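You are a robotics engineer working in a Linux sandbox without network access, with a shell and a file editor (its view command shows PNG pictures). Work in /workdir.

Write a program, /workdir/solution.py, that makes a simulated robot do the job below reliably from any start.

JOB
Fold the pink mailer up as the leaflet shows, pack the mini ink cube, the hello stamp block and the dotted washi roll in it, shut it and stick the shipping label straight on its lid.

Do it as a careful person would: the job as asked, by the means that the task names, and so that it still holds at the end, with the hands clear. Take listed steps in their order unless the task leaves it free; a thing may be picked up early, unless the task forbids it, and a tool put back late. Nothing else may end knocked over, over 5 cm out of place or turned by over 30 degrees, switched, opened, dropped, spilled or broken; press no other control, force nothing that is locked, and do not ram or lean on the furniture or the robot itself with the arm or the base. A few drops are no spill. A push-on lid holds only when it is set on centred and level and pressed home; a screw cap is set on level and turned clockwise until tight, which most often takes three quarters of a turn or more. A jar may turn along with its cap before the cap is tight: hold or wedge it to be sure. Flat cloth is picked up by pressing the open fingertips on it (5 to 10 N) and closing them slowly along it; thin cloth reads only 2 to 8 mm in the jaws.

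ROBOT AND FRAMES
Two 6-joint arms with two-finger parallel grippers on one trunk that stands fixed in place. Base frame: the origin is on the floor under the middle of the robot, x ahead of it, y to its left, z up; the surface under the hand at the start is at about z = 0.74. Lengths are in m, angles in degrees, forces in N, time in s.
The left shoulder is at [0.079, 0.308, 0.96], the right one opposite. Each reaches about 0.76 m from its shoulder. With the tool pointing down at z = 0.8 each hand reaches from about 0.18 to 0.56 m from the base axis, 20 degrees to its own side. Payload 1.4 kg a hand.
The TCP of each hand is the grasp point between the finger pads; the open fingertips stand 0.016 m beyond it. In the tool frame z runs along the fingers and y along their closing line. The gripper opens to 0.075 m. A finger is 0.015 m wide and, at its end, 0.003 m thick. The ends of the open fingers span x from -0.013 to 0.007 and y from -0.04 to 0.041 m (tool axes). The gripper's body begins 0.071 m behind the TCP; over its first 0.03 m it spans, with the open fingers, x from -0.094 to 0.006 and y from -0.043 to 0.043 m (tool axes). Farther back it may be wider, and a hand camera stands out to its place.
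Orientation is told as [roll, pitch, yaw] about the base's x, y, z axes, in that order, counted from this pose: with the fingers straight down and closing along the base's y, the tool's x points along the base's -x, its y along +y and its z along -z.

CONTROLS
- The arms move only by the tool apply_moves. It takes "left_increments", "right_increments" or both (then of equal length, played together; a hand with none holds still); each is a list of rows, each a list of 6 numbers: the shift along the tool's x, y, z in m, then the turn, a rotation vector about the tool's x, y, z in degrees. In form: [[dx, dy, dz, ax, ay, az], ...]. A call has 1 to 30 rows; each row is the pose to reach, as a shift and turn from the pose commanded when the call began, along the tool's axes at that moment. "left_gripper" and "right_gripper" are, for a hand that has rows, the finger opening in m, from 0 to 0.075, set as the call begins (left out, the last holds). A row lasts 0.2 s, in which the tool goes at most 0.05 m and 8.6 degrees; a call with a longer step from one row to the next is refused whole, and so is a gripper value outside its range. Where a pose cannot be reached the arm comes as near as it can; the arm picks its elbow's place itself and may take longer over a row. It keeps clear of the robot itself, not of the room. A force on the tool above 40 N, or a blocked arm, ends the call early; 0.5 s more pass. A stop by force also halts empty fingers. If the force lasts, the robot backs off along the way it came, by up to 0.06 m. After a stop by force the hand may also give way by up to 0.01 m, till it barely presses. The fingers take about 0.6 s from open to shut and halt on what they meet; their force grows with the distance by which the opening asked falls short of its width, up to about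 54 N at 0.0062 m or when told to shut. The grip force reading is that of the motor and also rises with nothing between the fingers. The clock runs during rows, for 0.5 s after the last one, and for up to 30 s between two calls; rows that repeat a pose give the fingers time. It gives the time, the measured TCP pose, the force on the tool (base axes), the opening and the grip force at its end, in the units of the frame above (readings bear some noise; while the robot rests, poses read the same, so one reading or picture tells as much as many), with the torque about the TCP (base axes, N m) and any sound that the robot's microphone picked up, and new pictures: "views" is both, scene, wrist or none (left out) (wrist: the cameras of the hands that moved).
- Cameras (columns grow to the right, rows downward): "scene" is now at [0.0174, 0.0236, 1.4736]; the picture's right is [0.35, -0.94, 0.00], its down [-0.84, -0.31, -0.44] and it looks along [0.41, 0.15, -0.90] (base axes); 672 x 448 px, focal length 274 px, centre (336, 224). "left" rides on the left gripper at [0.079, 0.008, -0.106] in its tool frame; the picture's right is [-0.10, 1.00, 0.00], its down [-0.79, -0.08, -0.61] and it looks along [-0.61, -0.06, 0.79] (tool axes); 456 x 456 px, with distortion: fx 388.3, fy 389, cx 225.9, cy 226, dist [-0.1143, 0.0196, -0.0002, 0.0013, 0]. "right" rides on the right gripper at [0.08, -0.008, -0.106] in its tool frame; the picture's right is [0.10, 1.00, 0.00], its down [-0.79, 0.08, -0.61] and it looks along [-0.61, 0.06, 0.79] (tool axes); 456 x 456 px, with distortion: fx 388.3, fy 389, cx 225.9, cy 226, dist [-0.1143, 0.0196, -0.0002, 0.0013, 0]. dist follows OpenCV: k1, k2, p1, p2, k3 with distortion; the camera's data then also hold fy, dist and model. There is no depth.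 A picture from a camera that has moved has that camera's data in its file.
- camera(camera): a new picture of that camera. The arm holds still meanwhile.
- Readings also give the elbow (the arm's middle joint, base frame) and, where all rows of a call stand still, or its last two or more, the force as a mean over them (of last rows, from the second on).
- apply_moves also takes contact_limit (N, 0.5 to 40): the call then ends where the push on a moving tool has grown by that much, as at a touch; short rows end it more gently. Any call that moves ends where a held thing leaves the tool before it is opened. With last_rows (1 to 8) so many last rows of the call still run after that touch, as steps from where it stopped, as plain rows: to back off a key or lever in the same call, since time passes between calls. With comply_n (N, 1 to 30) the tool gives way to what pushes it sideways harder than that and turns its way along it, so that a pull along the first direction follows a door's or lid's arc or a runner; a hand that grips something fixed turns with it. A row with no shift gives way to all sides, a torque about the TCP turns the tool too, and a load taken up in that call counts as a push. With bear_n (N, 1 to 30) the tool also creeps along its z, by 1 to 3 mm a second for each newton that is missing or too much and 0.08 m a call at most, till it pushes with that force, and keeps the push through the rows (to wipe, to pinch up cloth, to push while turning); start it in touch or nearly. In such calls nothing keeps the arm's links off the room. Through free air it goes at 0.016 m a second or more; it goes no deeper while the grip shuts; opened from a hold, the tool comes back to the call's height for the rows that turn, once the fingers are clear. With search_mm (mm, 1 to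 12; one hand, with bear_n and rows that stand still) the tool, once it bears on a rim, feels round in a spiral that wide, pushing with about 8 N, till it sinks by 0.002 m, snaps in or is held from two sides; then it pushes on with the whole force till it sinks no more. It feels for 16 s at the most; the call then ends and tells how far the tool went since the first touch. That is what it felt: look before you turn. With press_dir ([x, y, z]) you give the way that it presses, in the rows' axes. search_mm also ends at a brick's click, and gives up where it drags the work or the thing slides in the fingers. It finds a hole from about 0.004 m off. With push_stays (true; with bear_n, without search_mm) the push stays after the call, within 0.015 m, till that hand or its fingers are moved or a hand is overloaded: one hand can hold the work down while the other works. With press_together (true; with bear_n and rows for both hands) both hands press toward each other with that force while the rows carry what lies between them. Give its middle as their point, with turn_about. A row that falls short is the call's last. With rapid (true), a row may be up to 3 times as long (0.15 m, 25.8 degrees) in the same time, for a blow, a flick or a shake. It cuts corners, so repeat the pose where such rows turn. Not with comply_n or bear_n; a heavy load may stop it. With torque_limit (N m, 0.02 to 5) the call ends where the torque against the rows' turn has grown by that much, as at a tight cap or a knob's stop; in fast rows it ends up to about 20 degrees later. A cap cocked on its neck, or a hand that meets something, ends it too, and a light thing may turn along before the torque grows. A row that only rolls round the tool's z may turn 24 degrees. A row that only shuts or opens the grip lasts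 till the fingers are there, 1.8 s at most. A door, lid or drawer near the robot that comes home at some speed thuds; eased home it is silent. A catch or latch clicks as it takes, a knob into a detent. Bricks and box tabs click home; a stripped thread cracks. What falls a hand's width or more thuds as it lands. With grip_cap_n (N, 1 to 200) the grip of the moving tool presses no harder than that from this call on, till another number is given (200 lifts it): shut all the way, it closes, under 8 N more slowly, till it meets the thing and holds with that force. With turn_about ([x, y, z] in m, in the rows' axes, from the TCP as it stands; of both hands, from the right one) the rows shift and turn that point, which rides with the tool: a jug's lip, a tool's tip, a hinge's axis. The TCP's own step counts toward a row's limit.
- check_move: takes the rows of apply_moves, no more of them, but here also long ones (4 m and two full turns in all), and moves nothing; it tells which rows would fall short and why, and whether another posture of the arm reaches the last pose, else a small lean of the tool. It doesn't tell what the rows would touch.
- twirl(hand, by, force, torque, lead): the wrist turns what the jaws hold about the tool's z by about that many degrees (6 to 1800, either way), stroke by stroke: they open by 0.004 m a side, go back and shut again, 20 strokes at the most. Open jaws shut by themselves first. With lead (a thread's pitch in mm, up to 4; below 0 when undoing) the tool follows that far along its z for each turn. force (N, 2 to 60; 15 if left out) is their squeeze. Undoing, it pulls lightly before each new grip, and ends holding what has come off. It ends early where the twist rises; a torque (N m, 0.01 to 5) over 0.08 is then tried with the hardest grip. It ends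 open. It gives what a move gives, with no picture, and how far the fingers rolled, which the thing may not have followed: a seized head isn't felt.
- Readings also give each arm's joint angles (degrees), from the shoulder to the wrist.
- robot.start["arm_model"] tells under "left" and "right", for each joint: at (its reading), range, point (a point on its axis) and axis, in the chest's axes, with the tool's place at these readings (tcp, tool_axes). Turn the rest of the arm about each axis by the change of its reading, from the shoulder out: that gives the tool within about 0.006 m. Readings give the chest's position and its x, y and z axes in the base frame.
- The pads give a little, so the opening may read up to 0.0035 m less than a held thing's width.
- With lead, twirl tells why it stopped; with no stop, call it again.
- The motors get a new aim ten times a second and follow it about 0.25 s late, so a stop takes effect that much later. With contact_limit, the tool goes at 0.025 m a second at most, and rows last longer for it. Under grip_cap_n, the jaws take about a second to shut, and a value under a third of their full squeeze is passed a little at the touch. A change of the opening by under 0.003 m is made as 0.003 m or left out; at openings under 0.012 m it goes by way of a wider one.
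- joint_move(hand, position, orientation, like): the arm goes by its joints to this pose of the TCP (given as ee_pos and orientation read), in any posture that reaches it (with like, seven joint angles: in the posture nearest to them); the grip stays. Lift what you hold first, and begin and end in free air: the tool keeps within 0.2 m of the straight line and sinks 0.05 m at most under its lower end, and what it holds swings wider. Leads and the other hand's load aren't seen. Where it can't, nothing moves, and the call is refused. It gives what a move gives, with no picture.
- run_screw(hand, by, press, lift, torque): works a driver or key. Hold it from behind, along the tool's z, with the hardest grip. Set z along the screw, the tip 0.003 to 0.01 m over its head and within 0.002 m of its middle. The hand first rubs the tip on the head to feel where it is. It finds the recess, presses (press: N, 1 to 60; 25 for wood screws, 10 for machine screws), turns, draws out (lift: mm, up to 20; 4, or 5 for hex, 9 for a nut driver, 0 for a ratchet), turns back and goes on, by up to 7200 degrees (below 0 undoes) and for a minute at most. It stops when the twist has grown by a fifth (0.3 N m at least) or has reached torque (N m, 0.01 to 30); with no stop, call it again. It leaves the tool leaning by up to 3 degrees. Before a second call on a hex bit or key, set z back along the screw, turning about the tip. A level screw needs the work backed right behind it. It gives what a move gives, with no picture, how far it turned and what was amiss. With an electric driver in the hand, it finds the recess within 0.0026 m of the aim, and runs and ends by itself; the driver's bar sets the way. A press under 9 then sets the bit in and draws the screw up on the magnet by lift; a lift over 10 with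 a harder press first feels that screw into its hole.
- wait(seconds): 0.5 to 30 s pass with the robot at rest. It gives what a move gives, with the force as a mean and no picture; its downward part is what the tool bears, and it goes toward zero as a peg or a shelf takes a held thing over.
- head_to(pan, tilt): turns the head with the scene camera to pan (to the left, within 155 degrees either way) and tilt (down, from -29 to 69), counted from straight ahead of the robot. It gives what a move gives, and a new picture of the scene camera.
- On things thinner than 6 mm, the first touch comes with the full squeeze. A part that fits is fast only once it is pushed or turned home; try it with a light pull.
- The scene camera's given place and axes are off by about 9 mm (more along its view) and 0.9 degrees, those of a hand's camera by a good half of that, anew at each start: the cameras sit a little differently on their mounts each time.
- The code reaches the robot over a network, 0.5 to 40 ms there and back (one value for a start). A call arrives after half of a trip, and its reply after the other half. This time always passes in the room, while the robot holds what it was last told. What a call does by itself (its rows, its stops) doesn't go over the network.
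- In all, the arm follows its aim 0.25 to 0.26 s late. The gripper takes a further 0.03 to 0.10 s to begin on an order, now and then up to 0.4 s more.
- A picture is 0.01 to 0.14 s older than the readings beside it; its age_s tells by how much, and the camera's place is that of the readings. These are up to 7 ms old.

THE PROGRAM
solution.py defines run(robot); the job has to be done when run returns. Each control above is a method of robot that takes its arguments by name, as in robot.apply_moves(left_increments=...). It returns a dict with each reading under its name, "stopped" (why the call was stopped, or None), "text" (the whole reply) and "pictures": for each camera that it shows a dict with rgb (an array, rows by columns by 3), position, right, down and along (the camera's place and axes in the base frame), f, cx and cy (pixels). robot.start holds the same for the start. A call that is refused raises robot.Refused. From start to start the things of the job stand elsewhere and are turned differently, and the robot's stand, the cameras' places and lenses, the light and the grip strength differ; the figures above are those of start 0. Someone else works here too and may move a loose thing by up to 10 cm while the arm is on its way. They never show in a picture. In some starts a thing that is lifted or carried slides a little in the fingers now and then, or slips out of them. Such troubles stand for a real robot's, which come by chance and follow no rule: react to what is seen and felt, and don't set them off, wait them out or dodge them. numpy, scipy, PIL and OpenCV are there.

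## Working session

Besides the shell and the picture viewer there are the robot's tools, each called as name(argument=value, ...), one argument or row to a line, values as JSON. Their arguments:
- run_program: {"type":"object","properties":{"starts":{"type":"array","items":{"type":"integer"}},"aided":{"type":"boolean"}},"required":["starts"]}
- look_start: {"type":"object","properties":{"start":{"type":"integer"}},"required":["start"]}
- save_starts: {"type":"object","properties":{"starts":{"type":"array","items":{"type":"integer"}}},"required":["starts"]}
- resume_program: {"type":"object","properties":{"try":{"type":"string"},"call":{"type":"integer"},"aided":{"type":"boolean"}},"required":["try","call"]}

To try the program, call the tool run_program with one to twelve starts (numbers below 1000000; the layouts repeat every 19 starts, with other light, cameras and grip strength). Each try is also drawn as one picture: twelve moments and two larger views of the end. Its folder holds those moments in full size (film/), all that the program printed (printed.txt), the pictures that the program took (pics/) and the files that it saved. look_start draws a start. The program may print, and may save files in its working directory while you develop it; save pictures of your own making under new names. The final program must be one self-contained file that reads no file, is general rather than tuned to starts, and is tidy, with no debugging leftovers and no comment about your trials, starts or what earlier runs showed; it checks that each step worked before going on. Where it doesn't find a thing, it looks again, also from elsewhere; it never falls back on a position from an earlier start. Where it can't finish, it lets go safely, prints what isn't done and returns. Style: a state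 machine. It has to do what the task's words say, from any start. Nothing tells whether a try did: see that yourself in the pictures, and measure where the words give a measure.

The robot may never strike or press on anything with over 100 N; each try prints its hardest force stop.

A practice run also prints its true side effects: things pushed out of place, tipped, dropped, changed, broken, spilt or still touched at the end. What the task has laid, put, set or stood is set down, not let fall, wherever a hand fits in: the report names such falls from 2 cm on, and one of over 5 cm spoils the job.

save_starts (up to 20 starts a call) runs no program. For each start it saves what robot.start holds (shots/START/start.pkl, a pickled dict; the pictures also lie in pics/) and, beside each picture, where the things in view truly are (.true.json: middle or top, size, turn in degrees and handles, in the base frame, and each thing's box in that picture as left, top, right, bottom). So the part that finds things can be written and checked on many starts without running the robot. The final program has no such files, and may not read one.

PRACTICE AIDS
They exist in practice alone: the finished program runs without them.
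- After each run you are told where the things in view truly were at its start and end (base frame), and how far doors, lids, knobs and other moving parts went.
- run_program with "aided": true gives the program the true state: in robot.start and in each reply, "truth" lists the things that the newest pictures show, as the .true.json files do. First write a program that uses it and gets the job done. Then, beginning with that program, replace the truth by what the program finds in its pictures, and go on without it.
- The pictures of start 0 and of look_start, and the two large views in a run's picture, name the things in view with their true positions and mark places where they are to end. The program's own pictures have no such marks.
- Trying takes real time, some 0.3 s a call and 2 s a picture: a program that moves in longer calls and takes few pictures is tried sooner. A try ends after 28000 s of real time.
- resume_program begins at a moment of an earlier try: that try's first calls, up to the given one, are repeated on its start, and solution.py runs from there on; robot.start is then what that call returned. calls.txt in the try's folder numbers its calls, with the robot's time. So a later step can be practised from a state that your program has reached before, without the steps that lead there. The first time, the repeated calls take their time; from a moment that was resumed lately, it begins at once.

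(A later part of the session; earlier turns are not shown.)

```bash
cd /workdir && sed -n '366,372p' runs/084_start123/calls.txt | cut -c1-200; dev/py - <<'E'
from mv import *
for s,a,b in (('123',300,372),('126',355,432),('120',300,400),('119',340,420)):
    print(s,[(m[0],m[1].split('/')[-1][:6],np.round(m[5]).astype(int).tolist()) for m in moves(rundir('84.'+s)) if a<=m[0]<=b and m[2]=='left'][-5:])
E
echo; for s in 120; do n=$(grep "^== .* side_wall right" runs/084_start$s/log.txt | head -1| cut -d' ' -f2);  G="raise_side|roll|click|call|pinch" W=135 dev/lg 84.$s $n $((n+45)) | sed 's/_side_wall//' | tail -17; done; G="pinch|hold_front" W=135 dev/lg 84.123 300 345
```

```text
366 524.8 s apply_moves
367 526.1 s apply_moves
368 527.3 s apply_moves
369 528.1 s apply_moves
370 529.3 s apply_moves
371 530.5 s apply_moves
372 531.5 s apply_moves
123 [(314, 'settle', [1, 0, 1]), (315, 'settle', [0, -1, -2]), (316, 'settle', [-5, 1, 0]), (317, 'pinch', [-2, 0, 1]), (318, 'pinch_', [-4, 2, 16])]
126 [(371, 'settle', [2, 1, 0]), (372, 'settle', [-2, 1, -1]), (373, 'settle', [2, -1, -1]), (374, 'pinch', [2, 1, -1]), (375, 'pinch_', [2, -1, 8])]
120 [(396, 'pick', [2, 0, 0]), (397, 'pick', [0, -1, 2]), (398, 'settle', [-4, -1, 1]), (399, 'pick', [-3, 0, 0]), (400, 'carry', [-1, 0, -3])]
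119 [(358, 'hold_f', [-1, 0, 2]), (359, 'settle', [-4, 3, 0]), (360, 'settle', [-3, 4, 1]), (361, 'pinch', [0, 1, 2]), (362, 'pinch_', [-2, 2, 17])]

[334] raise r[-22 -105 75] e[0.9 0.1 -0.5] F[-0 1 -1] g32.8 ro:54 rt:69
[335] raise r[-21 -86 61] e[1.1 -0.9 -1 ] F[-0 0 -1] g49.8 ro:70 rt:78 ri:9
[336] roll r[-21 -67 63] e[1 2.2 2.2] F[0 1 -1] g40.9 ro:90 rt:63 ri:6 rbe:90
[337] roll r[-21 -65 52] e[1.5 4.1 0.3] F[-0 -1 -0] g44.0 rt:81 ri:8
[338] roll r[-21 -68 42] e[1.2 0.9 -1 ] F[-0 -1 -2] g39.0 rt:99 ri:14
[339] roll r[-20 -68 34] e[2 3.1 -0.2] F[-0 -1 -2] g34.1 ri:33
[340] roll r[-21 -69 28] e[1.8 4.7 1.6] F[0 -1 -2] g30.2 ri:46 rfe:92
[341] roll r[-21 -72 28] e[1.9 3.6 4.1] F[0 -1 -3] g25.3 ri:55
[342] roll r[-20 -76 27] e[1.9 3.1 7 ] F[1 -0 -2] g14.4 rt:73 ri:96
[343] click r[-20 -76 25] e[2.1 4.4 4.1] F[0 -1 0] g16.0 ro:89 rt:79 ri:90 rfe:89 rbe:89
[344] pinch r[-20 -79 25] e[2.2 1.6 4.1] F[0 -1 0] g8.6 ro:90 rt:70 ri:110 rfe:90 rbe:90 :T352,37,1 z1 t0
  call 345 apply_moves {'heard': 'click'}
[345] click r[-20 -81 26] e[2.5 1.9 5.3] F[0 -1 -8] g13.3 rt:80 ri:101 :T352,37,1
[346] let_go r[-20 -81 26] e[2.4 1.9 5 ] F[0 -0 -2] g13.3 
[347] let_go r[-23 -82 21] e[-0.6 1.2 0.2] F[0 -0 -0] g30.4 ri:99 rfe:89 rbe:89
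[348] let_go r[-23 -83 65] e[-0.7 0.5 -0.7] F[0 -0 0] g30.4 
[349] click r[-23 -83 85] e[-1 0.3 -0.6] F[0 -0 0] g30.4 
[313] hold_front_wall l[-56 43 36] e[-4.5 2.1 -1.4] F[1 -0 -0] g34.1 
[317] pinch l[-51 40 38] e[0.1 -0.2 0.8] F[0 -1 -1] g2.6 back:89 :T351,13,-2 z1 t0
[318] pinch_wall l[-49 41 38] e[2.3 0.4 1.3] F[-0 -1 -15] g2.6 :T351,13,-2
```

```bash
cd /workdir && dev/py - <<'E'
s=open('dev/harness.py').read()
s=s.replace('''g{b.gap(h):.1f}" for h in hands))''','''g{b.gap(h):.1f}" for h in hands)+(' W%.0f/%.0f'%tuple(norm(np.array(b.reply[h+'_wrist_force'])) for h in HANDS)))''')
s=s.replace('''            if odd: log('  call',s.n,name,odd)''','''            if odd: log('  call',s.n,name,str(odd.get('stopped') or odd)[:200],*([o[h+'_wrist_force'] for h in HANDS] if o.get('stopped') else []))''')
open('dev/harness.py','w').write(s)
from ed import *
sub("(50, ((70, 62, 13), (78, 66, 13)))","(50, ((70, 64, 13), (76, 72, 13)))")
sub("np.interp(outer, (0, 10, 40, 78), (6, 10, 10, 25))","np.interp(outer, (0, 10, 40, 76), (6, 10, 10, 29))")
sub("(62, 12, 41, 31, 28, -1.5, -0.5)","(68, 12, 45, 32, 28, -1.5, -0.5)")
E
dev/py dev/build.py dev until=pack fail=1 from=84.123:339
```

```text
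(no output)
```

resume_program(
  try="084_start123",
  call=339,
  aided=true,
)

```text
start 123: the program ran to its end; ended at 539 s after 42 calls; force stops 0; side effects: km box front is still touched; picture: runs/085_start123/film.png
truly, at the start (base frame, m): pink mailer middle [0.394, 0.002, 0.75], turned -89.0 degrees; mini ink cube middle [0.301, 0.192, 0.758], turned -7.0 degrees; pink mailer inside top [0.398, 0.002, 0.752], turned -89.0 degrees; hello stamp block middle [0.609, 0.216, 0.758], turned 114.0 degrees; dotted washi roll middle [0.438, 0.296, 0.757], turned -146.0 degrees; shipping label middle [0.489, -0.312, 0.824], turned -89.0 degrees; pink mailer right front ear middle [0.319, -0.101, 0.75], turned to -0.0 degrees (shut 90.0, open 0.0); pink mailer front wall middle [0.317, 0.001, 0.75], turned to 0.0 degrees (shut 90.0, open 0.0); pink mailer right outer wall middle [0.396, -0.108, 0.75], turned to 0.0 degrees (shut 90.0, open 0.0); pink mailer right wall top middle [0.396, -0.138, 0.75], turned to -0.0 degrees (shut 90.0, open 0.0); pink mailer right inner wall middle [0.397, -0.167, 0.75], turned to -0.0 degrees (shut 90.0, open 0.0); pink mailer left front ear middle [0.316, 0.103, 0.75], turned to -0.0 degrees (shut 90.0, open 0.0); pink mailer right back ear middle [0.472, -0.099, 0.75], turned to 0.0 degrees (shut 90.0, open 0.0); pink mailer back wall middle [0.473, 0.003, 0.75], turned to -0.0 degrees (shut 90.0, open 0.0); green project mat middle [0.469, 0.003, 0.744], turned -89.0 degrees; pink mailer left outer wall middle [0.393, 0.112, 0.75], turned to 0.0 degrees (shut 90.0, open 0.0)
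truly, at the end (base frame, m): pink mailer middle [0.352, 0.013, 0.75], turned -92.0 degrees; mini ink cube middle [0.366, 0.321, 0.758], turned 0.0 degrees; pink mailer inside top [0.356, 0.013, 0.752], turned -92.0 degrees; hello stamp block middle [0.608, 0.262, 0.758], turned -180.0 degrees; pink mailer right wall top middle [0.349, -0.067, 0.804], turned to 79.9 degrees (shut 90.0, open 0.0); pink mailer front wall middle [0.3, 0.015, 0.777], turned to 89.9 degrees (shut 90.0, open 0.0); pink mailer left wall top middle [0.355, 0.093, 0.804], turned to 79.7 degrees (shut 90.0, open 0.0); pink mailer left inner wall middle [0.354, 0.089, 0.779], turned to 99.4 degrees (shut 90.0, open 0.0); pink mailer left outer wall middle [0.355, 0.096, 0.777], turned to 89.6 degrees (shut 90.0, open 0.0); pink mailer right front ear middle [0.32, -0.066, 0.776], turned to 89.4 degrees (shut 90.0, open 0.0); pink mailer right inner wall middle [0.349, -0.063, 0.779], turned to 99.2 degrees (shut 90.0, open 0.0); pink mailer right outer wall middle [0.349, -0.07, 0.777], turned to 89.5 degrees (shut 90.0, open 0.0); pink mailer right lid wing middle [0.401, -0.08, 0.854], turned to 0.0 degrees (shut 90.0, open 0.0); pink mailer right back ear middle [0.379, -0.068, 0.776], turned to 89.4 degrees (shut 90.0, open 0.0); pink mailer lid middle [0.404, 0.011, 0.853], turned to 0.8 degrees (shut 90.0, open 0.0); pink mailer back wall middle [0.404, 0.011, 0.777], turned to 89.2 degrees (shut 90.0, open 0.0)
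truly, parts that move: pink mailer right front ear turns from 90 (shut) to 0 (open) degrees: -0 at the start, -0 to 155.4 on the way, 89.4 at the end; pink mailer front wall turns from 90 (shut) to 0 (open) degrees: 0 at the start, 0 to 89.9 on the way, 89.9 at the end; pink mailer right outer wall turns from 90 (shut) to 0 (open) degrees: 0 at the start, 0 to 90.5 on the way, 89.5 at the end; pink mailer right wall top turns from 90 (shut) to 0 (open) degrees: -0 at the start, -0.2 to 99.4 on the way, 79.9 at the end; pink mailer right inner wall turns from 90 (shut) to 0 (open) degrees: -0 at the start, -0 to 110.1 on the way, 99.2 at the end; pink mailer left front ear turns from 90 (shut) to 0 (open) degrees: -0 at the start, -0 to 149.6 on the way, 89.4 at the end; pink mailer right back ear turns from 90 (shut) to 0 (open) degrees: 0 at the start, -8.4 to 154.3 on the way, 89.4 at the end; pink mailer back wall turns from 90 (shut) to 0 (open) degrees: -0 at the start, -0 to 146.1 on the way, 89.2 at the end
```

```bash
cd /workdir && G="raise_side|roll|click|call|pinch" W=300 dev/lg 85.123 359 380 | sed 's/_side_wall//'
```

```text
[359] raise r[-22 -121 75] e[0.1 -0.9 -0.2] F[0 2 -1] g0.0 W18/3 ro:33 rt:61 ri:11
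[360] raise r[-23 -115 76] e[-0.1 -1.6 -1.6] F[-0 1 -0] g15.8 W18/3 ro:42 rt:66 ri:12
[361] raise r[-23 -107 73] e[-0.5 -2.3 -1.8] F[-0 1 -1] g32.9 W18/3 ro:51 rt:70
[362] raise r[-23 -86 55] e[-0.9 -0.8 -3.2] F[-1 -1 1] g49.9 W16/4 ro:67 rt:86 ri:11
[363] roll r[-23 -65 57] e[-0.7 3.2 0.7] F[-0 -0 1] g45.1 W16/6 ro:90 rt:70 ri:7
[364] roll r[-23 -65 52] e[-0.2 3.5 0.2] F[-0 -1 -1] g44.9 W16/5 rt:81 ri:8
[365] roll r[-23 -68 42] e[-0.5 0.7 -1.2] F[-0 -1 -2] g38.9 W16/6 rt:99 ri:14
[366] roll r[-23 -67 34] e[-0.2 4.4 -0.3] F[0 -1 -2] g34.1 W17/6 ri:32 rbe:91
[367] roll r[-22 -69 28] e[0.4 5 1.2] F[0 -1 -2] g30.0 W17/4 ri:46
[368] roll r[-22 -73 26] e[0.6 2.9 2.8] F[1 -1 -3] g24.2 W16/4 ri:57 rfe:91
  call 369 apply_moves stopped in row 1 (right hand): the held thing left the tool; the commanded pose is now the measured one [0.3, 0.7, 1.1] [0.5, 0.3, 1.4]
[370] roll r[-22 -77 27] e[0.7 2.1 6.3] F[1 0 -3] g14.9 W16/2 rt:76 ri:94
[371] click r[-20 -77 25] e[2.2 4 4 ] F[0 -1 -0] g15.6 W16/5 ro:89 rt:78 ri:91 rfe:89 rbe:89
[372] pinch r[-20 -80 26] e[2.5 1.1 4.5] F[0 -0 -1] g8.6 W17/3 ro:90 rt:70 ri:110 rfe:90 rbe:90
  call 373 apply_moves {'heard': 'click'}
[373] click r[-21 -81 24] e[1.9 2.8 3.6] F[0 -1 -8] g13.4 W17/11 rt:80 ri:100
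[374] let_go r[-20 -81 25] e[2.1 2.2 4 ] F[0 -0 -2] g13.4 W16/7 
[375] let_go r[-20 -81 25] e[2.6 1.9 4.4] F[0 -0 -2] g29.5 W16/1 ri:99 rfe:89 rbe:89
[376] let_go r[-22 -85 63] e[0.4 -1.4 -2.1] F[-1 0 1] g29.5 W16/2 
[377] click r[-21 -85 83] e[1.4 -1.8 -2.8] F[-1 0 2] g29.5 W16/2 
```

```bash
cd /workdir && cat dev/mv.py && cat > dev/ck.py <<'E'
"""ck.py RUN.START CALL : makes a checkpoint at any call"""
import sys,glob,pickle
from mv import *
d=rundir(sys.argv[1]); n=int(sys.argv[2]); last=lambda k:[f for f in sorted(glob.glob(d+'/'+k+'0*.pkl')) if int(f[-8:-4])<=n][-1]
_,ck=pickle.load(open(last('c'),'rb')); ck['tr']=pickle.load(open(last('u'),'rb'))['post'] if int(last('u')[-8:-4])>int(last('c')[-8:-4]) else ck['tr']
for m in moves(d):
    if m[0]<=n: ck['arms'][m[2]]=m[3]
pickle.dump((n,ck),open(d+f'/c{n:04d}.pkl','wb'))
E
dev/py dev/ck.py 84.123 369 && cat > tmp/x1.py <<'E'
def main(robot):
    job=restore(robot); hand=job.worker
    def pose(tilt, depth):
        gap = 9 + depth * abs(sin(tilt))
        return at_side_flap((75, 55 - depth * cos(tilt) + gap * sin(tilt)), tilt, gap)
    try:
        hand.go(pose(1, 36), gap=17, push=(0, 1, 2))
    except Trouble as t: log(job.body.reply['text'][:1500])
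    for n in ('right','left'): cv2.imwrite(f'x{n}.png',job.body.view(n).rgb[::-1,::-1,::-1])
E
dev/py dev/build.py dev from=84.123:369 exp=tmp/x1.py
```

```text
"""mv.py RUN FROM TO [x,y,z] : a tool point's place per move"""
import sys,glob,pickle
from lib import *
def moves(d):
    f=open(d+'/moves.pkl','rb')
    while True:
        try: yield pickle.load(f)
        except EOFError: return
def rundir(r): r=str(r); return glob.glob('/workdir/runs/%03d_%s'%(int(r.split('.')[0]),'start'+r.split('.')[1] if '.' in r else '*'))[0]
def tracker_at(d,n):
    fs=sorted(glob.glob(d+'/u*.pkl')); fs=[f for f in fs if int(f[-8:-4])<=n] or fs[:1]
    return unplain(pickle.load(open(fs[-1],'rb'))['post'])
if __name__=='__main__':
    d=rundir(sys.argv[1]); at=vec(*map(float,sys.argv[4].split(','))) if len(sys.argv)>4 else vec(0,0,0)
    for n,w,h,a,q,wf in moves(d):
        if int(sys.argv[2])<=n<=int(sys.argv[3]):
            a=unplain(a); tr=tracker_at(d,n); B=inverse(tr.box); tq=(a.goal+a.give()-q)/JOINT_GIVE
            P=true_chain(h,q-JOINT_FLEX*tq,tr.errors(h),a.heading[0]).pose; Gp=true_chain(h,a.goal,tr.errors(h)).pose
            print(n,w,h,place(B@P,at),place(B@Gp,at),'dq',(q-a.goal).round(2),'hd',a.heading,wf)
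```

resume_program(
  try="084_start123",
  call=369,
  aided=true,
)

```text
start 123: the program ran to its end; ended at 530 s after 3 calls; force stops 1, the hardest at 40 N; side effects: km box front is still touched; km box right side is still touched; km box right inner is still touched; picture: runs/086_start123/film.png
truly, at the start (base frame, m): pink mailer middle [0.394, 0.002, 0.75], turned -89.0 degrees; mini ink cube middle [0.301, 0.192, 0.758], turned -7.0 degrees; pink mailer inside top [0.398, 0.002, 0.752], turned -89.0 degrees; hello stamp block middle [0.609, 0.216, 0.758], turned 114.0 degrees; dotted washi roll middle [0.438, 0.296, 0.757], turned -146.0 degrees; shipping label middle [0.489, -0.312, 0.824], turned -89.0 degrees; pink mailer right front ear middle [0.319, -0.101, 0.75], turned to -0.0 degrees (shut 90.0, open 0.0); pink mailer front wall middle [0.317, 0.001, 0.75], turned to 0.0 degrees (shut 90.0, open 0.0); pink mailer right outer wall middle [0.396, -0.108, 0.75], turned to 0.0 degrees (shut 90.0, open 0.0); pink mailer right wall top middle [0.396, -0.138, 0.75], turned to -0.0 degrees (shut 90.0, open 0.0); pink mailer right inner wall middle [0.397, -0.167, 0.75], turned to -0.0 degrees (shut 90.0, open 0.0); pink mailer left front ear middle [0.316, 0.103, 0.75], turned to -0.0 degrees (shut 90.0, open 0.0); pink mailer right back ear middle [0.472, -0.099, 0.75], turned to 0.0 degrees (shut 90.0, open 0.0); pink mailer back wall middle [0.473, 0.003, 0.75], turned to -0.0 degrees (shut 90.0, open 0.0); green project mat middle [0.469, 0.003, 0.744], turned -89.0 degrees; pink mailer left outer wall middle [0.393, 0.112, 0.75], turned to 0.0 degrees (shut 90.0, open 0.0)
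truly, at the end (base frame, m): pink mailer middle [0.352, 0.013, 0.751], turned -92.0 degrees; mini ink cube middle [0.366, 0.321, 0.758], turned 0.0 degrees; pink mailer inside top [0.356, 0.013, 0.752], turned -92.0 degrees; hello stamp block middle [0.608, 0.262, 0.758], turned -180.0 degrees; shipping label middle [0.49, -0.312, 0.824], turned -89.0 degrees; pink mailer right front ear middle [0.32, -0.066, 0.776], turned to 89.4 degrees (shut 90.0, open 0.0); pink mailer right inner wall middle [0.35, -0.057, 0.78], turned to 83.5 degrees (shut 90.0, open 0.0); pink mailer right outer wall middle [0.35, -0.07, 0.777], turned to 88.7 degrees (shut 90.0, open 0.0); pink mailer right wall top middle [0.35, -0.068, 0.804], turned to 82.0 degrees (shut 90.0, open 0.0); pink mailer front wall middle [0.301, 0.015, 0.777], turned to 89.7 degrees (shut 90.0, open 0.0); pink mailer right back ear middle [0.379, -0.068, 0.776], turned to 89.3 degrees (shut 90.0, open 0.0); pink mailer left wall top middle [0.355, 0.094, 0.804], turned to 79.7 degrees (shut 90.0, open 0.0); pink mailer left inner wall middle [0.355, 0.09, 0.779], turned to 99.4 degrees (shut 90.0, open 0.0); pink mailer left outer wall middle [0.355, 0.097, 0.777], turned to 89.5 degrees (shut 90.0, open 0.0); pink mailer right lid wing middle [0.402, -0.079, 0.854], turned to 0.0 degrees (shut 90.0, open 0.0); pink mailer back wall middle [0.404, 0.012, 0.777], turned to 88.7 degrees (shut 90.0, open 0.0)
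truly, parts that move: pink mailer right front ear turns from 90 (shut) to 0 (open) degrees: -0 at the start, -0 to 92.2 on the way, 89.4 at the end; pink mailer front wall turns from 90 (shut) to 0 (open) degrees: 0 at the start, 0 to 89.7 on the way, 89.7 at the end; pink mailer right outer wall turns from 90 (shut) to 0 (open) degrees: 0 at the start, 0 to 90.5 on the way, 88.7 at the end; pink mailer right wall top turns from 90 (shut) to 0 (open) degrees: -0 at the start, -0.2 to 99.4 on the way, 82 at the end; pink mailer right inner wall turns from 90 (shut) to 0 (open) degrees: -0 at the start, -0 to 94 on the way, 83.5 at the end; pink mailer left front ear turns from 90 (shut) to 0 (open) degrees: -0 at the start, -0 to -0 on the way, -0 at the end; pink mailer right back ear turns from 90 (shut) to 0 (open) degrees: 0 at the start, 0 to 91.5 on the way, 89.3 at the end; pink mailer back wall turns from 90 (shut) to 0 (open) degrees: -0 at the start, -0 to 88.7 on the way, 88.7 at the end
```

```bash
cd /workdir && cut -c1-400 runs/086_start123/log.txt | head -30
```

```text
  call 370 apply_moves stopped in row 1 (left hand): the force on the tool passed its limit at 40 N (the readings are from after the stop); the commanded pose is now the measured one [0.0, -0.5, 0.7] [0.0, -0.3, 0.4]
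[370] r[-20 -76 25] e[0 0 0] F[0 0 0] g18.2 W1/0 front:90 back:87 lo:90 lt:80 li:99 lbe:89 ro:89 rt:82 ri:84 rfe:89 rbe:89 :T352,13,-2 z1 t0 teal:366,321,9,0 tan:608,262,9,-180 white:490,-312,75,-89
time: 529.5
left_ee_pos: [0.3046, 0.0686, 0.7964]
left_orientation: [-3.2, -43.1, -91.4]
left_wrist_force: [0.0, -0.5, 0.7]
left_ft_torque: [-0.06, -0.06, 0.04]
left_finger_gap: 0.0026
left_grasp_force: 30.1
left_joint angles: [30.5, 19.2, 0.0, 134.3, 5.3, 51.5, -54.7]
left_elbow: [0.1521, 0.246, 1.2092]
right_ee_pos: [0.3209, -0.0527, 0.7923]
right_orientation: [3.1, -24.1, -2.7]
right_wrist_force: [0.0, -0.3, 0.4]
right_ft_torque: [0.01, 0.04, 0.0]
right_finger_gap: 0.0182
right_grasp_force: 1.4
right_joint angles: [45.8, 23.3, 0.0, 123.0, 14.9, 105.6, 45.2]
right_elbow: [0.1471, -0.2112, 1.202]
right joints allow a turn about the tool's z of: [70.0, -170.0]
chest position: [0.0, -0.0001, 0.9598]
chest axes: [[1.0, 0.0, 0.0], [0.0, 1.0, 0.0], [0.0, 0.0, 1.0]]
head pan, tilt: [-0.1, 64.1]
stops so far: 1, the hardest at 40 N
stopped in row 1 (left hand): the force on the tool passed its limit at 40 N (the readings are from after the stop); the commanded pose is now the measured one
```

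```bash
cd /workdir && cat > tmp/x1.py <<'E'
def main(robot):
    job=restore(robot); hand=job.worker; b=job.body
    def show(t): log(t,b.reply['time'],b.reply['left_wrist_force'],b.reply['left_ft_torque'],b.reply['right_wrist_force'],b.reply['right_grasp_force'],b.reply['left_ee_pos'])
    def pose(tilt, depth):
        gap = 9 + depth * abs(sin(tilt))
        return at_side_flap((75, 55 - depth * cos(tilt) + gap * sin(tilt)), tilt, gap)
    show('start')
    try:
        hand.dwell(0.5); show('wait')
        hand.go(pose(1, 36), push=(0, 1, 2)); show('move')
        b.grip(hand.name,18); show('open')
    except Trouble as t: show('stop')
E
dev/py dev/build.py dev from=84.123:369 exp=tmp/x1.py; for d in runs/079_* runs/084_*; do grep -B1 -E "^\[[0-9]+\] click_side_wall/pinch" $d/log.txt | grep -v pinch | grep -oE "^\[[0-9]+\] .* g[0-9.]+" | sed -E 's/side_wall.click_side_wall //; s/e\[.*\] g/g/' | tr '\n' ';'; echo; done
```

```text
[283] l[-20 78 27] g15.2;[285] l[-20 77 27] g17.0;[362] r[-19 -76 28] g15.2;
[350] l[-21 76 26] g18.3;[442] r[-21 -76 26] g18.1;
[275] l[-19 78 26] g18.2;
[353] l[-20 78 25] g18.2;



[337] l[-22 76 26] g15.9;[448] r[-24 -99 30] g24.8;[450] r[-24 -98 30] g24.8;[452] r[-24 -98 30] g24.4;[455] r[-23 -95 29] g24.4;[457] r[-23 -95 29] g23.3;[459] r[-23 -94 29] g23.3;[463] r[-21 -85 24] g17.4;[492] r[-27 -85 22] g15.5;[495] r[-27 -83 19] g17.4;[498] r[-26 -83 18] g17.4;[527] r[-27 -80 20] g15.5;[530] r[-28 -81 19] g17.0;[533] r[-27 -81 18] g17.8;
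[266] l[-20 77 24] g18.2;[343] r[-20 -76 25] g16.0;
[293] l[-18 78 25] g18.2;
[348] l[-22 77 24] g18.4;
```

resume_program(
  try="084_start123",
  call=369,
  aided=true,
)

```text
start 123: the program ran to its end; ended at 532 s after 4 calls; force stops 0; side effects: km box front is still touched; km box right inner is still touched; picture: runs/087_start123/film.png
truly, at the start (base frame, m): pink mailer middle [0.394, 0.002, 0.75], turned -89.0 degrees; mini ink cube middle [0.301, 0.192, 0.758], turned -7.0 degrees; pink mailer inside top [0.398, 0.002, 0.752], turned -89.0 degrees; hello stamp block middle [0.609, 0.216, 0.758], turned 114.0 degrees; dotted washi roll middle [0.438, 0.296, 0.757], turned -146.0 degrees; shipping label middle [0.489, -0.312, 0.824], turned -89.0 degrees; pink mailer right front ear middle [0.319, -0.101, 0.75], turned to -0.0 degrees (shut 90.0, open 0.0); pink mailer front wall middle [0.317, 0.001, 0.75], turned to 0.0 degrees (shut 90.0, open 0.0); pink mailer right outer wall middle [0.396, -0.108, 0.75], turned to 0.0 degrees (shut 90.0, open 0.0); pink mailer right wall top middle [0.396, -0.138, 0.75], turned to -0.0 degrees (shut 90.0, open 0.0); pink mailer right inner wall middle [0.397, -0.167, 0.75], turned to -0.0 degrees (shut 90.0, open 0.0); pink mailer left front ear middle [0.316, 0.103, 0.75], turned to -0.0 degrees (shut 90.0, open 0.0); pink mailer right back ear middle [0.472, -0.099, 0.75], turned to 0.0 degrees (shut 90.0, open 0.0); pink mailer back wall middle [0.473, 0.003, 0.75], turned to -0.0 degrees (shut 90.0, open 0.0); green project mat middle [0.469, 0.003, 0.744], turned -89.0 degrees; pink mailer left outer wall middle [0.393, 0.112, 0.75], turned to 0.0 degrees (shut 90.0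, open 0.0)
truly, at the end (base frame, m): pink mailer middle [0.352, 0.013, 0.75], turned -92.0 degrees; mini ink cube middle [0.366, 0.321, 0.758], turned 0.0 degrees; pink mailer inside top [0.356, 0.013, 0.752], turned -92.0 degrees; hello stamp block middle [0.608, 0.262, 0.758], turned -180.0 degrees; shipping label middle [0.49, -0.312, 0.824], turned -89.0 degrees; pink mailer right front ear middle [0.32, -0.066, 0.776], turned to 89.4 degrees (shut 90.0, open 0.0); pink mailer right inner wall middle [0.349, -0.059, 0.78], turned to 91.7 degrees (shut 90.0, open 0.0); pink mailer right outer wall middle [0.349, -0.071, 0.777], turned to 88.8 degrees (shut 90.0, open 0.0); pink mailer right wall top middle [0.349, -0.068, 0.804], turned to 76.3 degrees (shut 90.0, open 0.0); pink mailer front wall middle [0.3, 0.015, 0.777], turned to 90.0 degrees (shut 90.0, open 0.0); pink mailer left wall top middle [0.354, 0.093, 0.804], turned to 79.7 degrees (shut 90.0, open 0.0); pink mailer left inner wall middle [0.354, 0.089, 0.779], turned to 99.4 degrees (shut 90.0, open 0.0); pink mailer left outer wall middle [0.355, 0.096, 0.777], turned to 89.5 degrees (shut 90.0, open 0.0); pink mailer right lid wing middle [0.402, -0.08, 0.854], turned to 0.0 degrees (shut 90.0, open 0.0); pink mailer back wall middle [0.404, 0.011, 0.777], turned to 88.7 degrees (shut 90.0, open 0.0); pink mailer left lid wing middle [0.408, 0.102, 0.854], turned to 0.0 degrees (shut 90.0, open 0.0)
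truly, parts that move: pink mailer right front ear turns from 90 (shut) to 0 (open) degrees: -0 at the start, -0 to 90.9 on the way, 89.4 at the end; pink mailer front wall turns from 90 (shut) to 0 (open) degrees: 0 at the start, 0 to 90 on the way, 90 at the end; pink mailer right outer wall turns from 90 (shut) to 0 (open) degrees: 0 at the start, 0 to 90 on the way, 88.8 at the end; pink mailer right wall top turns from 90 (shut) to 0 (open) degrees: -0 at the start, -0 to 76.3 on the way, 76.3 at the end; pink mailer right inner wall turns from 90 (shut) to 0 (open) degrees: -0 at the start, -0 to 94.8 on the way, 91.7 at the end; pink mailer left front ear turns from 90 (shut) to 0 (open) degrees: -0 at the start, -0 to -0 on the way, -0 at the end; pink mailer right back ear turns from 90 (shut) to 0 (open) degrees: 0 at the start, 0 to 0 on the way, 0 at the end; pink mailer back wall turns from 90 (shut) to 0 (open) degrees: -0 at the start, -0 to 88.7 on the way, 88.7 at the end
```

```bash
cd /workdir && cut -c1-200 runs/087_start123/log.txt | head -30
```

```text
start 528.1 [-2.8, 0.7, 15.8] [0.03, -0.25, -0.05] [0.5, 2.9, 1.6] 6.9 [0.3045, 0.0711, 0.7946]
wait 529.2 [-2.5, 0.8, 16.1] [-0.11, -0.21, -0.01] [-0.5, 2.6, 3.0] 6.3 [0.3045, 0.0711, 0.7946]
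  call 371 apply_moves stopped in row 1 (right hand): the held thing left the tool; the commanded pose is now the measured one [0.1, 0.9, 3.2] [-0.3, 0.1, -1.1]
[372] r[-21 -78 26] e[1.5 3.3 5.1] F[1 -1 -1] g14.4 W20/4 front:90 back:89 lid:1 lo:90 lt:80 li:99 ro:89 rt:76 ri:95 rfe:89 :T352,13,-2 teal:366,321,9,0 tan:608,262,9,-180
move 531.1 [-5.2, 1.9, 19.7] [-0.06, -0.22, -0.07] [0.1, 3.8, -1.1] 3.6 [0.3052, 0.0711, 0.7947]
[373] r[-21 -78 26] e[1.7 3.1 5 ] F[1 -1 -1] g18.7 W19/2 ri:92
open 532.1 [-4.0, 1.3, 18.8] [-0.07, -0.22, -0.07] [0.6, 2.0, -0.4] 0.7 [0.305, 0.0711, 0.7947]
```

```bash
cd /workdir && G="regain|roll|click|call|pinch|back_off|look" W=150 dev/lg 84.123 371 399 | sed 's/_side_wall//; s/box.*agr/agr/' | head -22; echo; G="regain|roll|click|call|pinch|back_off|look" W=130 dev/lg 84.119 419 449 | sed 's/_side_wall//; s/box.*agr/agr/' | head -14
```

```text
[371] let_go r[-20 -77 26] e[0.1 -1.1 0 ] F[-0 0 -0] g15.4 rt:78 ri:91
[372] let_go r[-20 -76 26] e[0.4 -0.7 0.3] F[0 0 -0] g30.2 ro:88 ri:80 :T352,14,-2
[373] let_go r[-21 -77 68] e[-0.2 -1.8 -2.8] F[-1 -0 2] g30.2 back:87 ro:61 rt:58 ri:49 :T352,13,-2 z1 t0
[374] back_off r[-21 -78 68] e[-0.6 -0.9 0.5] F[0 0 -1] g30.2 ro:59 ri:50
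[375] back_off r[-37 -81 109] e[0.8 -2 -0 ] F[-0 0 -0] g30.2 back:89 ro:51 rt:56 ri:49
[376] pinch l[-52 42 37] e[-0.1 -0.1 0.1] F[0 -0 -0] g2.6 
[377] pinch_wall l[-51 41 38] e[1.5 -0.6 0.5] F[-0 0 -14] g2.6 :T352,13,-2
[386] roll r[-29 -89 57] e[-6.4 -20.1 -3.5] F[4 11 -11] g41.5 front:89 ro:62 rt:56 ri:49
[387] roll r[-29 -91 52] e[-6.5 -22.1 0.2] F[4 9 -13] g44.9 ro:56 rt:66 ri:54
[388] roll r[-28 -86 54] e[-6.1 -16.8 10.2] F[5 7 -17] g39.1 back:90 ro:65 rt:46 ri:74 rfe:110 rbe:126
[389] roll r[-28 -86 54] e[-5.1 -17.2 10.3] F[4 4 -17] g39.1 rfe:111 rbe:127 :T352,14,-2
[390] roll r[-29 -85 54] e[-6.2 -16.3 10.1] F[5 7 -17] g38.9 rfe:112
[391] roll r[-28 -85 53] e[-5.6 -16.4 10 ] F[4 4 -16] g39.1 ri:73
[392] roll r[-28 -85 54] e[-6 -16 10.2] F[5 6 -17] g39.1 ro:66 rbe:126
[393] roll r[-28 -85 53] e[-5.5 -16 10 ] F[4 4 -16] g39.1 rt:47
[394] roll r[-28 -83 56] e[-5.6 -11.8 20.9] F[6 4 -21] g36.0 back:92 ro:69 rt:39 ri:81 rfe:92 rbe:131
[395] roll r[-28 -82 56] e[-5.2 -11 21.4] F[6 2 -21] g36.0 ro:68 rt:43 ri:76
[396] roll r[-28 -83 56] e[-5.4 -11.6 21.2] F[6 4 -21] g36.0 rt:44 ri:75
[397] roll r[-26 -83 56] e[-3.8 -12.3 21.3] F[5 2 -20] g36.0 rt:45 ri:74
[398] roll r[-28 -82 56] e[-5.4 -11 21.2] F[6 4 -21] g36.0 rt:46
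[399] roll r[-27 -83 56] e[-4.3 -11.8 21.2] F[5 2 -20] g36.2 rt:47 ri:72

[419] back_off r[-23 -63 64] e[-1.2 1.4 0.8] F[0 -0 -0] g43.7 
[420] back_off r[-37 -80 102] e[1.9 -0.2 -0.1] F[-1 0 0] g43.7 ro:59 rt:46 ri:1
[421] pinch l[-51 40 35] e[-1.3 -0.3 -1.5] F[-0 1 -12] g2.6 
[422] pinch_wall l[-51 40 35] e[-1.3 -0.3 -1.5] F[-0 1 -12] g2.6 
[430] roll r[-26 -97 53] e[-4 -27.8 -7.5] F[3 12 -9] g42.5 rt:101 ri:-7
[431] roll r[-26 -93 47] e[-3.6 -24.1 -4.9] F[2 7 -7] g45.5 ro:37 rt:116 ri:3
[432] roll r[-26 -97 36] e[-3.8 -28 -7.8] F[-1 4 -2] g40.0 ro:23 rt:122 ri:4 rfe:89 rbe:90
[433] roll r[-26 -98 33] e[-3.5 -27.2 -1.8] F[-0 4 -5] g34.8 ro:20 rt:124 ri:1 rfe:80
[434] roll r[-26 -97 33] e[-3.6 -22.8 6.4] F[2 4 -10] g31.4 rt:129 ri:-4
[435] roll r[-26 -96 34] e[-3.3 -20.7 9.9] F[3 4 -11] g30.0 rt:134 ri:-10
[436] roll r[-24 -98 33] e[-1.8 -22.3 9.6] F[2 1 -10] g29.6 
[437] roll r[-26 -96 33] e[-3.2 -20.8 9.8] F[3 4 -11] g29.2 ro:19 rfe:79
[438] roll r[-24 -98 34] e[-1.8 -22.2 9.9] F[2 1 -11] g29.2 
[439] roll r[-25 -97 33] e[-2.6 -21.8 9.7] F[2 4 -10] g28.9 
```

```bash
cd /workdir && V=xxx W=130 dev/lg 84.123 378 385 | sed 's/box.*agr/agr/'; grep -l "regain_side_wall" runs/*/log.txt | head; dev/py dev/mont.py 3 0.7 runs/084_start123/film/09* runs/084_start123/film/10* runs/084_start123/film/11*
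```

```text
[379] travel r[-22 -202 129] e[0.4 0.6 -0.7] F[-0 0 0] g0.0 ro:52
[380] travel r[-24 -203 38] e[-2.4 0.2 -1.8] F[0 -0 1] g0.0 ro:51
[381] raise_side_wall r[-24 -201 13] e[-2.3 0.2 0.7] F[0 0 -1] g0.0 
[382] raise_side_wall r[-23 -114 77] e[-1 5.8 2.2] F[1 1 -2] g0.0 
[383] raise_side_wall r[-26 -109 78] e[-3.7 4.2 0.2] F[1 1 -1] g16.1 
[384] raise_side_wall r[-26 -103 74] e[-3.6 2.3 -0.9] F[0 0 -1] g33.1 
[385] raise_side_wall r[-29 -90 56] e[-6.5 -5.1 -6.1] F[0 0 0] g49.9 ro:56 rt:60 ri:50
runs/073_start1/log.txt
runs/074_start1/log.txt
runs/084_start119/log.txt
(280, 1344, 3)
```

```bash
cd /workdir && dev/py - <<'E'
from ed import *
redef("def regain_side_wall(","")
sub('''(33, ((60, 58, 12),)), (50, ((70, 64, 13), (76, 72, 13)))):''','''(33, ((60, 58, 12),)), (50, ((68, 62, 13),)), (62, ((72, 67, 13), (75, 70, 13)))):''')
sub("np.interp(outer, (0, 10, 40, 76), (6, 10, 10, 29))","np.interp(outer, (0, 10, 40, 75), (6, 10, 10, 32))")
sub('''        if hand.angle("outer") > 25:
            regain_side_wall(hand)
        else:
            if hand.angle("top") < 12:
                curl_side_flap(hand, (5, 6, 4.5, 7)[self.failures])
                self.measure(top=28)
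                require(hand.angle("top") >= 12, "the side flap did not come off the mat")
            raise_side_wall(hand)
        roll_side_wall(hand)
        click_side_wall(hand)
        shape = LOCKED_SIDE if self.body.clicked else SPRUNG_SIDE
        for crease, angle in shape.items():
            self.tracker.expect(f"{hand.name} {crease}", angle, 4)
        self.measure(outer=shape["outer"])
''','''        if hand.angle("top") < 12:
            curl_side_flap(hand, (5, 6, 4.5, 7)[self.failures])
            self.measure(top=28)
            require(hand.angle("top") >= 12, "the side flap did not come off the mat")
        raise_side_wall(hand)
        hand.expect(SPRUNG_SIDE)
        roll_side_wall(hand)
        click_side_wall(hand)
        if self.body.clicked:
            hand.expect(LOCKED_SIDE)
        self.measure(outer=hand.angle("outer"))
''')
sub('''    def roomiest(self, poses):''','''    def expect(self, angles):
        for crease, angle in angles.items():
            self.tracker.expect(f"{self.name} {crease}", angle, 4)

    def roomiest(self, poses):''')
sub('''            hand.go(pose, push=(0, *push), gap=gap, grip_cap_n=35)
            if hand.miss()[2] < lag:
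                break
            hand.go(pose, push=(0, push[0] + 2.5, push[1]))  # frees the outer pad, which clings to the wall
        require(hand.miss()[2] < lag + 7, "the inner wall does not go down")''','''            hand.go(pose, push=(0, *push), gap=gap, grip_cap_n=35, jolts=1)
            if hand.miss()[2] < lag:
                break
            hand.go(pose, push=(0, push[0] + 2.5, push[1]), jolts=1)  # frees the outer pad, which clings to the wall
        require((hand.miss()[1:] < (12, lag + 7)).all(), "the inner wall does not go down")''')
sub('''                hand.go(pose(1, depth), gap=17, push=(0, 1, 2))
                hand.pinch(35)''','''                hand.go(pose(1, depth), gap=16, push=(0, 1, 2), jolts=1)
                hand.pinch(35, jolts=1)''')
sub('''push=(0, 0.5, -6), gap=0, grip_cap_n=force)''','''push=(0, 0.5, -6), gap=0, grip_cap_n=force, jolts=1)''')
redef("    def pinch(self, force)",'''
    def pinch(self, force, **options):
        self.body.grip(self.name, 0, grip_cap_n=force, **options)
''')
sub('''    def send(self, commands, grips=None, **options):
        """Plays lists of commanded poses, one a row. Card that slides in the fingers only interrupts them."""
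        to_tcp = frame(-TIP_BEYOND_TCP * EZ)
        slips = 0
''','''    def send(self, commands, grips=None, jolts=0, **options):
        """Plays lists of commanded poses, one a row. Card that slides in the fingers only interrupts them, and so do
        the given number of jolts to the resting hand, as from card that snaps into place."""
        to_tcp = frame(-TIP_BEYOND_TCP * EZ)
        excuses = 6 * ["left the tool"] + jolts * [f"({hand} hand): the force" for hand in HANDS if hand not in commands]
''')
sub('''            if problem and "left the tool" in problem and slips < 6:
                slips += 1
''','''            excuse = problem and next((words for words in excuses if words in problem), None)
            if excuse:
                excuses.remove(excuse)
''')
E
dev/py dev/build.py lib; W=120 dev/lg 84.116 6 25 | cut -c1-150; dev/py - <<'E'
from at import *
job=job_at('84.116',25); room,tracker=job.room,job.tracker
print(plan_of(room.mat),plan_of(tracker.box),plan_of(room.label.pose))
corners = [(x, s * y, 0) for x, y in ((-100, 85), (-54, 120), (54, 120), (104, 90), (200, 72)) for s in (1, -1)]
hand='right'
handy = vec(330, tracker.box[1, 3] + 100 * SIDE[hand], 0)
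targets = sorted(place(tracker.box, corners), key=lambda corner: norm(corner - handy))
pts=room.obstacles(hand)
for cs,lean,tw,dist in ((180, -15, 180, 260), (100, 0, 0, 225), (60, 25, 130, 215), (150, 25, 110, 225),(200, 30, 90, 215), (235, 5, 90, 205), (170, -5, 180, 195), (90, 22, 90, 235)):
    row=[]
    for t in targets:
        pose=stance(t, SIDE[hand] * cs, (lean, SIDE[hand] * tw)) @ frame(-place(CAMERA_MOUNT[hand], dist * EZ))
        row.append(int(room.allows(hand,[pose],OPEN,pts,24)))
    print(cs,row)
E
```

```text
[6] look s box [333.4  52.   -1.9] T341,43,-3 agr 0.97 345 
[6] find white s [ 393.2 -215.3    2. ] (array([ 396., -226.,   75.]), -89.0, 0)
[6] find purple s [269.  337.6  -0.3] (array([280., 331.,   8.]), 128.0, 0)
[6] find teal s [483.  390.8 -14.5] (array([498., 384.,   9.]), -16.0, 0)
[6] find tan s [527.  208.5  54.6] (array([541., 198.,   9.]), -128.0, 0)
== 6 calibrate left f0 t=7.5
[7] travel l[-78 396 199] e[-1.6 0.8 -0.5] F[0 -0 1] g75.0 
[8] travel r[-52 -400 200] e[-1.7 -0.8 0.2] F[0 0 -0] g75.0 
[9] travel l[-110 127 101] e[-0.9 0.3 -1 ] F[0 0 1] g75.0 
[11] travel l[48 178 56] e[0.4 0.2 -0.3] F[-0 -0 0] g75.0 
[13] travel l[23 89 41] e[-2 1.3 -2.7] F[0 -0 1] g75.0 
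[15] travel l[19 130 35] e[0.5 0.2 -0.6] F[0 0 0] g75.0 
[17] travel l[57 203 34] e[-1.3 -0.2 -1.4] F[0 -0 1] g75.0 
[18] look lllll box [341.   48.   -2.5] T341,43,-3 agr 0.80 79/100/76/73/114 
[19] travel l[-89 399 200] e[-0.4 0.7 0.1] F[0 -0 0] g75.0 back:0
[20] travel r[-106 -130 98] e[1.1 0 -1.7] F[0 -0 1] g75.0 
[22] travel r[-56 -177 55] e[-0.4 -0.9 0 ] F[0 -0 -0] g75.0 
[24] travel r[-85 -93 42] e[-0.8 -1.1 0.1] F[-0 0 -1] g75.0 
!! calibrate: the right camera cannot get near the mailer
== 25 calibrate left f1 t=50.8
[361.5  97.5   2. ] [341.   48.   -2.5] [ 393.2 -215.3    2. ]
180 [1, 1, 0, 0, 1, 0, 0, 0, 0, 0]
100 [1, 0, 0, 1, 0, 0, 0, 1, 0, 0]
60 [0, 0, 0, 0, 0, 0, 0, 0, 0, 0]
150 [0, 0, 0, 0, 0, 0, 0, 0, 0, 0]
200 [0, 0, 0, 0, 0, 0, 0, 0, 0, 0]
235 [0, 1, 0, 1, 0, 0, 0, 0, 0, 0]
170 [0, 0, 0, 1, 0, 0, 0, 0, 0, 0]
90 [0, 0, 0, 0, 1, 0, 1, 1, 1, 0]
```

```bash
cd /workdir && dev/py - <<'E'
from ed import *
sub('''key=lambda corner: norm(corner - handy))[:3]''','''key=lambda corner: norm(corner - handy))''')
sub('''            for count, bearing in enumerate(((180, -15, 180, 260), (100, 0, 0, 225), (60, 25, 130, 215), (150, 25, 110, 225),
                                             (200, 30, 90, 215), (235, 5, 90, 205), (170, -5, 180, 195), (90, 22, 90, 235))):
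                sights = (room.vantage(hand, targets[(count + k) % 3], *bearing) for k in range(3))
''','''            for count, (*bearing, distance) in enumerate(BEARINGS, self.failures):
                sights = (room.vantage(hand, target, *bearing, distance + farther)
                          for farther in (0, 50) for target in [targets[count % 3]] + targets)
''')
sub('''class Job:
''','''BEARINGS = (  # of a hand's camera: its side of the hand, the hand's lean, which way it leans, the camera's distance
    (180, -15, 180, 260), (100, 0, 0, 225), (60, 25, 130, 215), (150, 25, 110, 225),
    (200, 30, 90, 215), (235, 5, 90, 205), (170, -5, 180, 195), (90, 22, 90, 235))


class Job:
''')
E
ls runs/084_start117/pics | head -30 | tr '\n' ' '; V="settle|travel" W=150 dev/lg 84.117 38 140 | cut -c1-150
```

```text
000_left.json 000_left.png 000_right.json 000_right.png 000_scene.json 000_scene.png 001_scene.json 001_scene.png 002_scene.json 002_scene.png 007_scene.json 007_scene.png 012_left.json 012_left.png 015_left.json 015_left.png 017_left.json 017_left.png 020_left.json 020_left.png 022_left.json 022_left.png 025_left.json 025_left.png 027_left.json 027_left.png 037_left.json 037_left.png 040_left.json 040_left.png !! calibrate: the left camera does not show its fingertips
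== 42 calibrate left f2 t=73.2
[43] back_off l[61 205 36] e[-0.1 0.9 0.1] F[0 -0 -0] g75.1 
[44] back_off r[19 -431 195] e[-1.4 0.1 -2.2] F[0 0 2] g75.1 
[62] look lllllll box [240.   50.    1.6] T244,58,1 agr 0.78 84/96/34/84/58/63/110 
[75] look rrrrrr box [237.6  53.8   1.2] T244,58,1 agr 0.90 107/117/53/77/78/152 
[78] look s box [238.   53.8   1.2] T244,58,1 agr 0.97 277 
[79] find white s [ 335.8 -258.2    1.3] (array([ 339., -256.,   75.]), -89.0, 0)
[79] find purple s [465.1 321.3  -3.3] (array([476., 325.,   8.]), -48.0, 0)
[79] find teal s [436.6 398.7  42.8] (array([448., 404.,   9.]), -136.0, 0)
[79] find tan s [333.2 406.7 -12.2] (array([343., 413.,   9.]), -12.0, 0)
== 79 make_room left f0 t=142.5
== 79 square_up left f0 t=142.5
[84] look ls box [238.   53.7   1.2] T244,58,1 agr 0.95 2/181 
[85] drag l[-3 52 11] e[-3 1.2 0.6] F[0 0 -0] g59.9 back:0 lfe:0
[89] drag l[-2 52 10] e[-2 1.3 3.7] F[-0 -1 -5] g59.9 lt:0 li:0
[90] drag l[-3 40 7] e[-2.8 5.5 1.8] F[0 -2 -3] g60.2 lid:0 :T245,53,2
[91] drag l[-1 43 7] e[-0.6 -0.2 2.5] F[-0 -0 -4] g59.9 ro:0 :T245,54,1
[92] drag l[26 58 7] e[-14.7 5.5 2 ] F[2 -1 -3] g59.9 lt:0 li:0 :T262,69,-4
[94] look ls box [256.1  65.   -4.1] T262,69,-4 agr 0.96 0/213 
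[95] drag l[18 47 7] e[-17.4 5.1 2 ] F[2 -1 -3] g59.9 :T271,69,-7
[97] look ls box [265.3  65.   -6.4] T271,69,-7 agr 0.94 0/199 
[98] drag l[12 47 7] e[-20.1 5.8 1.8] F[2 -1 -3] g60.2 :T272,69,-7
[100] look ls box [266.6  64.9  -6.5] T272,69,-7 agr 0.92 0/202 
[101] drag l[15 48 7] e[-21.8 6.8 1.6] F[2 -1 -3] g60.2 
[103] look ls box [267.5  64.8  -6.4] T272,69,-7 agr 0.90 0/209 
[104] drag l[18 48 7] e[-23.7 7.4 2 ] F[3 -1 -4] g60.2 :T273,69,-7
[105] drag l[14 51 32] e[-2.2 1.1 -0 ] F[0 0 0] g59.9 back:0
[108] look s box [267.6  64.9  -6.4] T273,69,-7 agr 0.96 271 front=0(2) ro=1(0)
[113] look ls box [267.5  64.8  -6.4] T273,69,-7 agr 0.95 5/189 ro=1(0)
[114] drag l[-2 50 9] e[-1.6 -1 -0.1] F[0 0 0] g59.9 
[118] drag l[-1 51 9] e[-1 -0.3 3.5] F[0 -0 -4] g59.9 
[119] drag l[-2 47 7] e[-1.7 12.9 3.2] F[-0 -4 -5] g60.2 :T273,68,-7
[120] drag l[-2 48 8] e[-1.8 4.4 4.2] F[0 -2 -6] g59.9 
[121] drag l[3 48 8] e[-3 5.1 4.3] F[0 -2 -6] g60.2 lid:0
[123] look ls box [268.4  64.5  -6.5] T273,68,-7 agr 0.93 4/201 back=-1(-0) lo=-1(0) ro=1
[124] drag l[5 49 8] e[-3.9 8.2 3.7] F[0 -3 -6] g60.2 
[126] look ls box [268.9  64.4  -6.5] T273,68,-7 agr 0.95 14/201 back=-1(-0) lo=-1(0) ro=1
[127] drag l[8 49 8] e[-5.1 11.4 4 ] F[0 -3 -7] g60.2 
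[129] look ls box [269.1  64.4  -6.5] T273,68,-7 agr 0.94 14/199 back=-1(-0) lo=-1(0)
[130] drag l[10 49 8] e[-6.2 12.8 4 ] F[1 -4 -8] g60.2 
[132] look ls box [269.1  64.3  -6.5] T273,68,-7 agr 0.93 10/199 back=-1(-0) flap=-1~2 lo=-1(0) ro=1
[133] drag l[15 49 7] e[-5.7 14.3 3.4] F[1 -4 -8] g60.2 
[134] drag l[13 51 29] e[-1.7 0.2 -2 ] F[0 0 1] g59.9 back:0
[137] look s box [268.9  63.8  -6.2] T273,68,-7 agr 0.96 271 front=0~2(2) back=-1(0) flap=-1~2 lo=-1(0) ro=1(0)
```

```bash
cd /workdir && ls runs/084_start117/pics | sed -n '60,110p' | grep png | tr '\n' ' '; dev/py dev/mont.py 3 0.8 runs/084_start117/o0103l.jpg runs/084_start117/o0108s.jpg runs/084_start117/o0123l.jpg runs/084_start117/pics/012_left.png runs/084_start117/pics/015_left.png runs/084_start117/pics/017_left.png
```

```text
086_right.png 089_right.png 091_right.png 094_right.png 097_scene.png 098_scene.png 103_left.png 104_scene.png 114_left.png 115_scene.png 117_left.png 118_scene.png 120_left.png 121_scene.png 123_left.png 124_scene.png 130_scene.png 134_left.png 135_scene.png 145_left.png 146_scene.png 148_left.png 149_scene.png 151_left.png 152_scene.png 154_left.png (730, 1095, 3)
```

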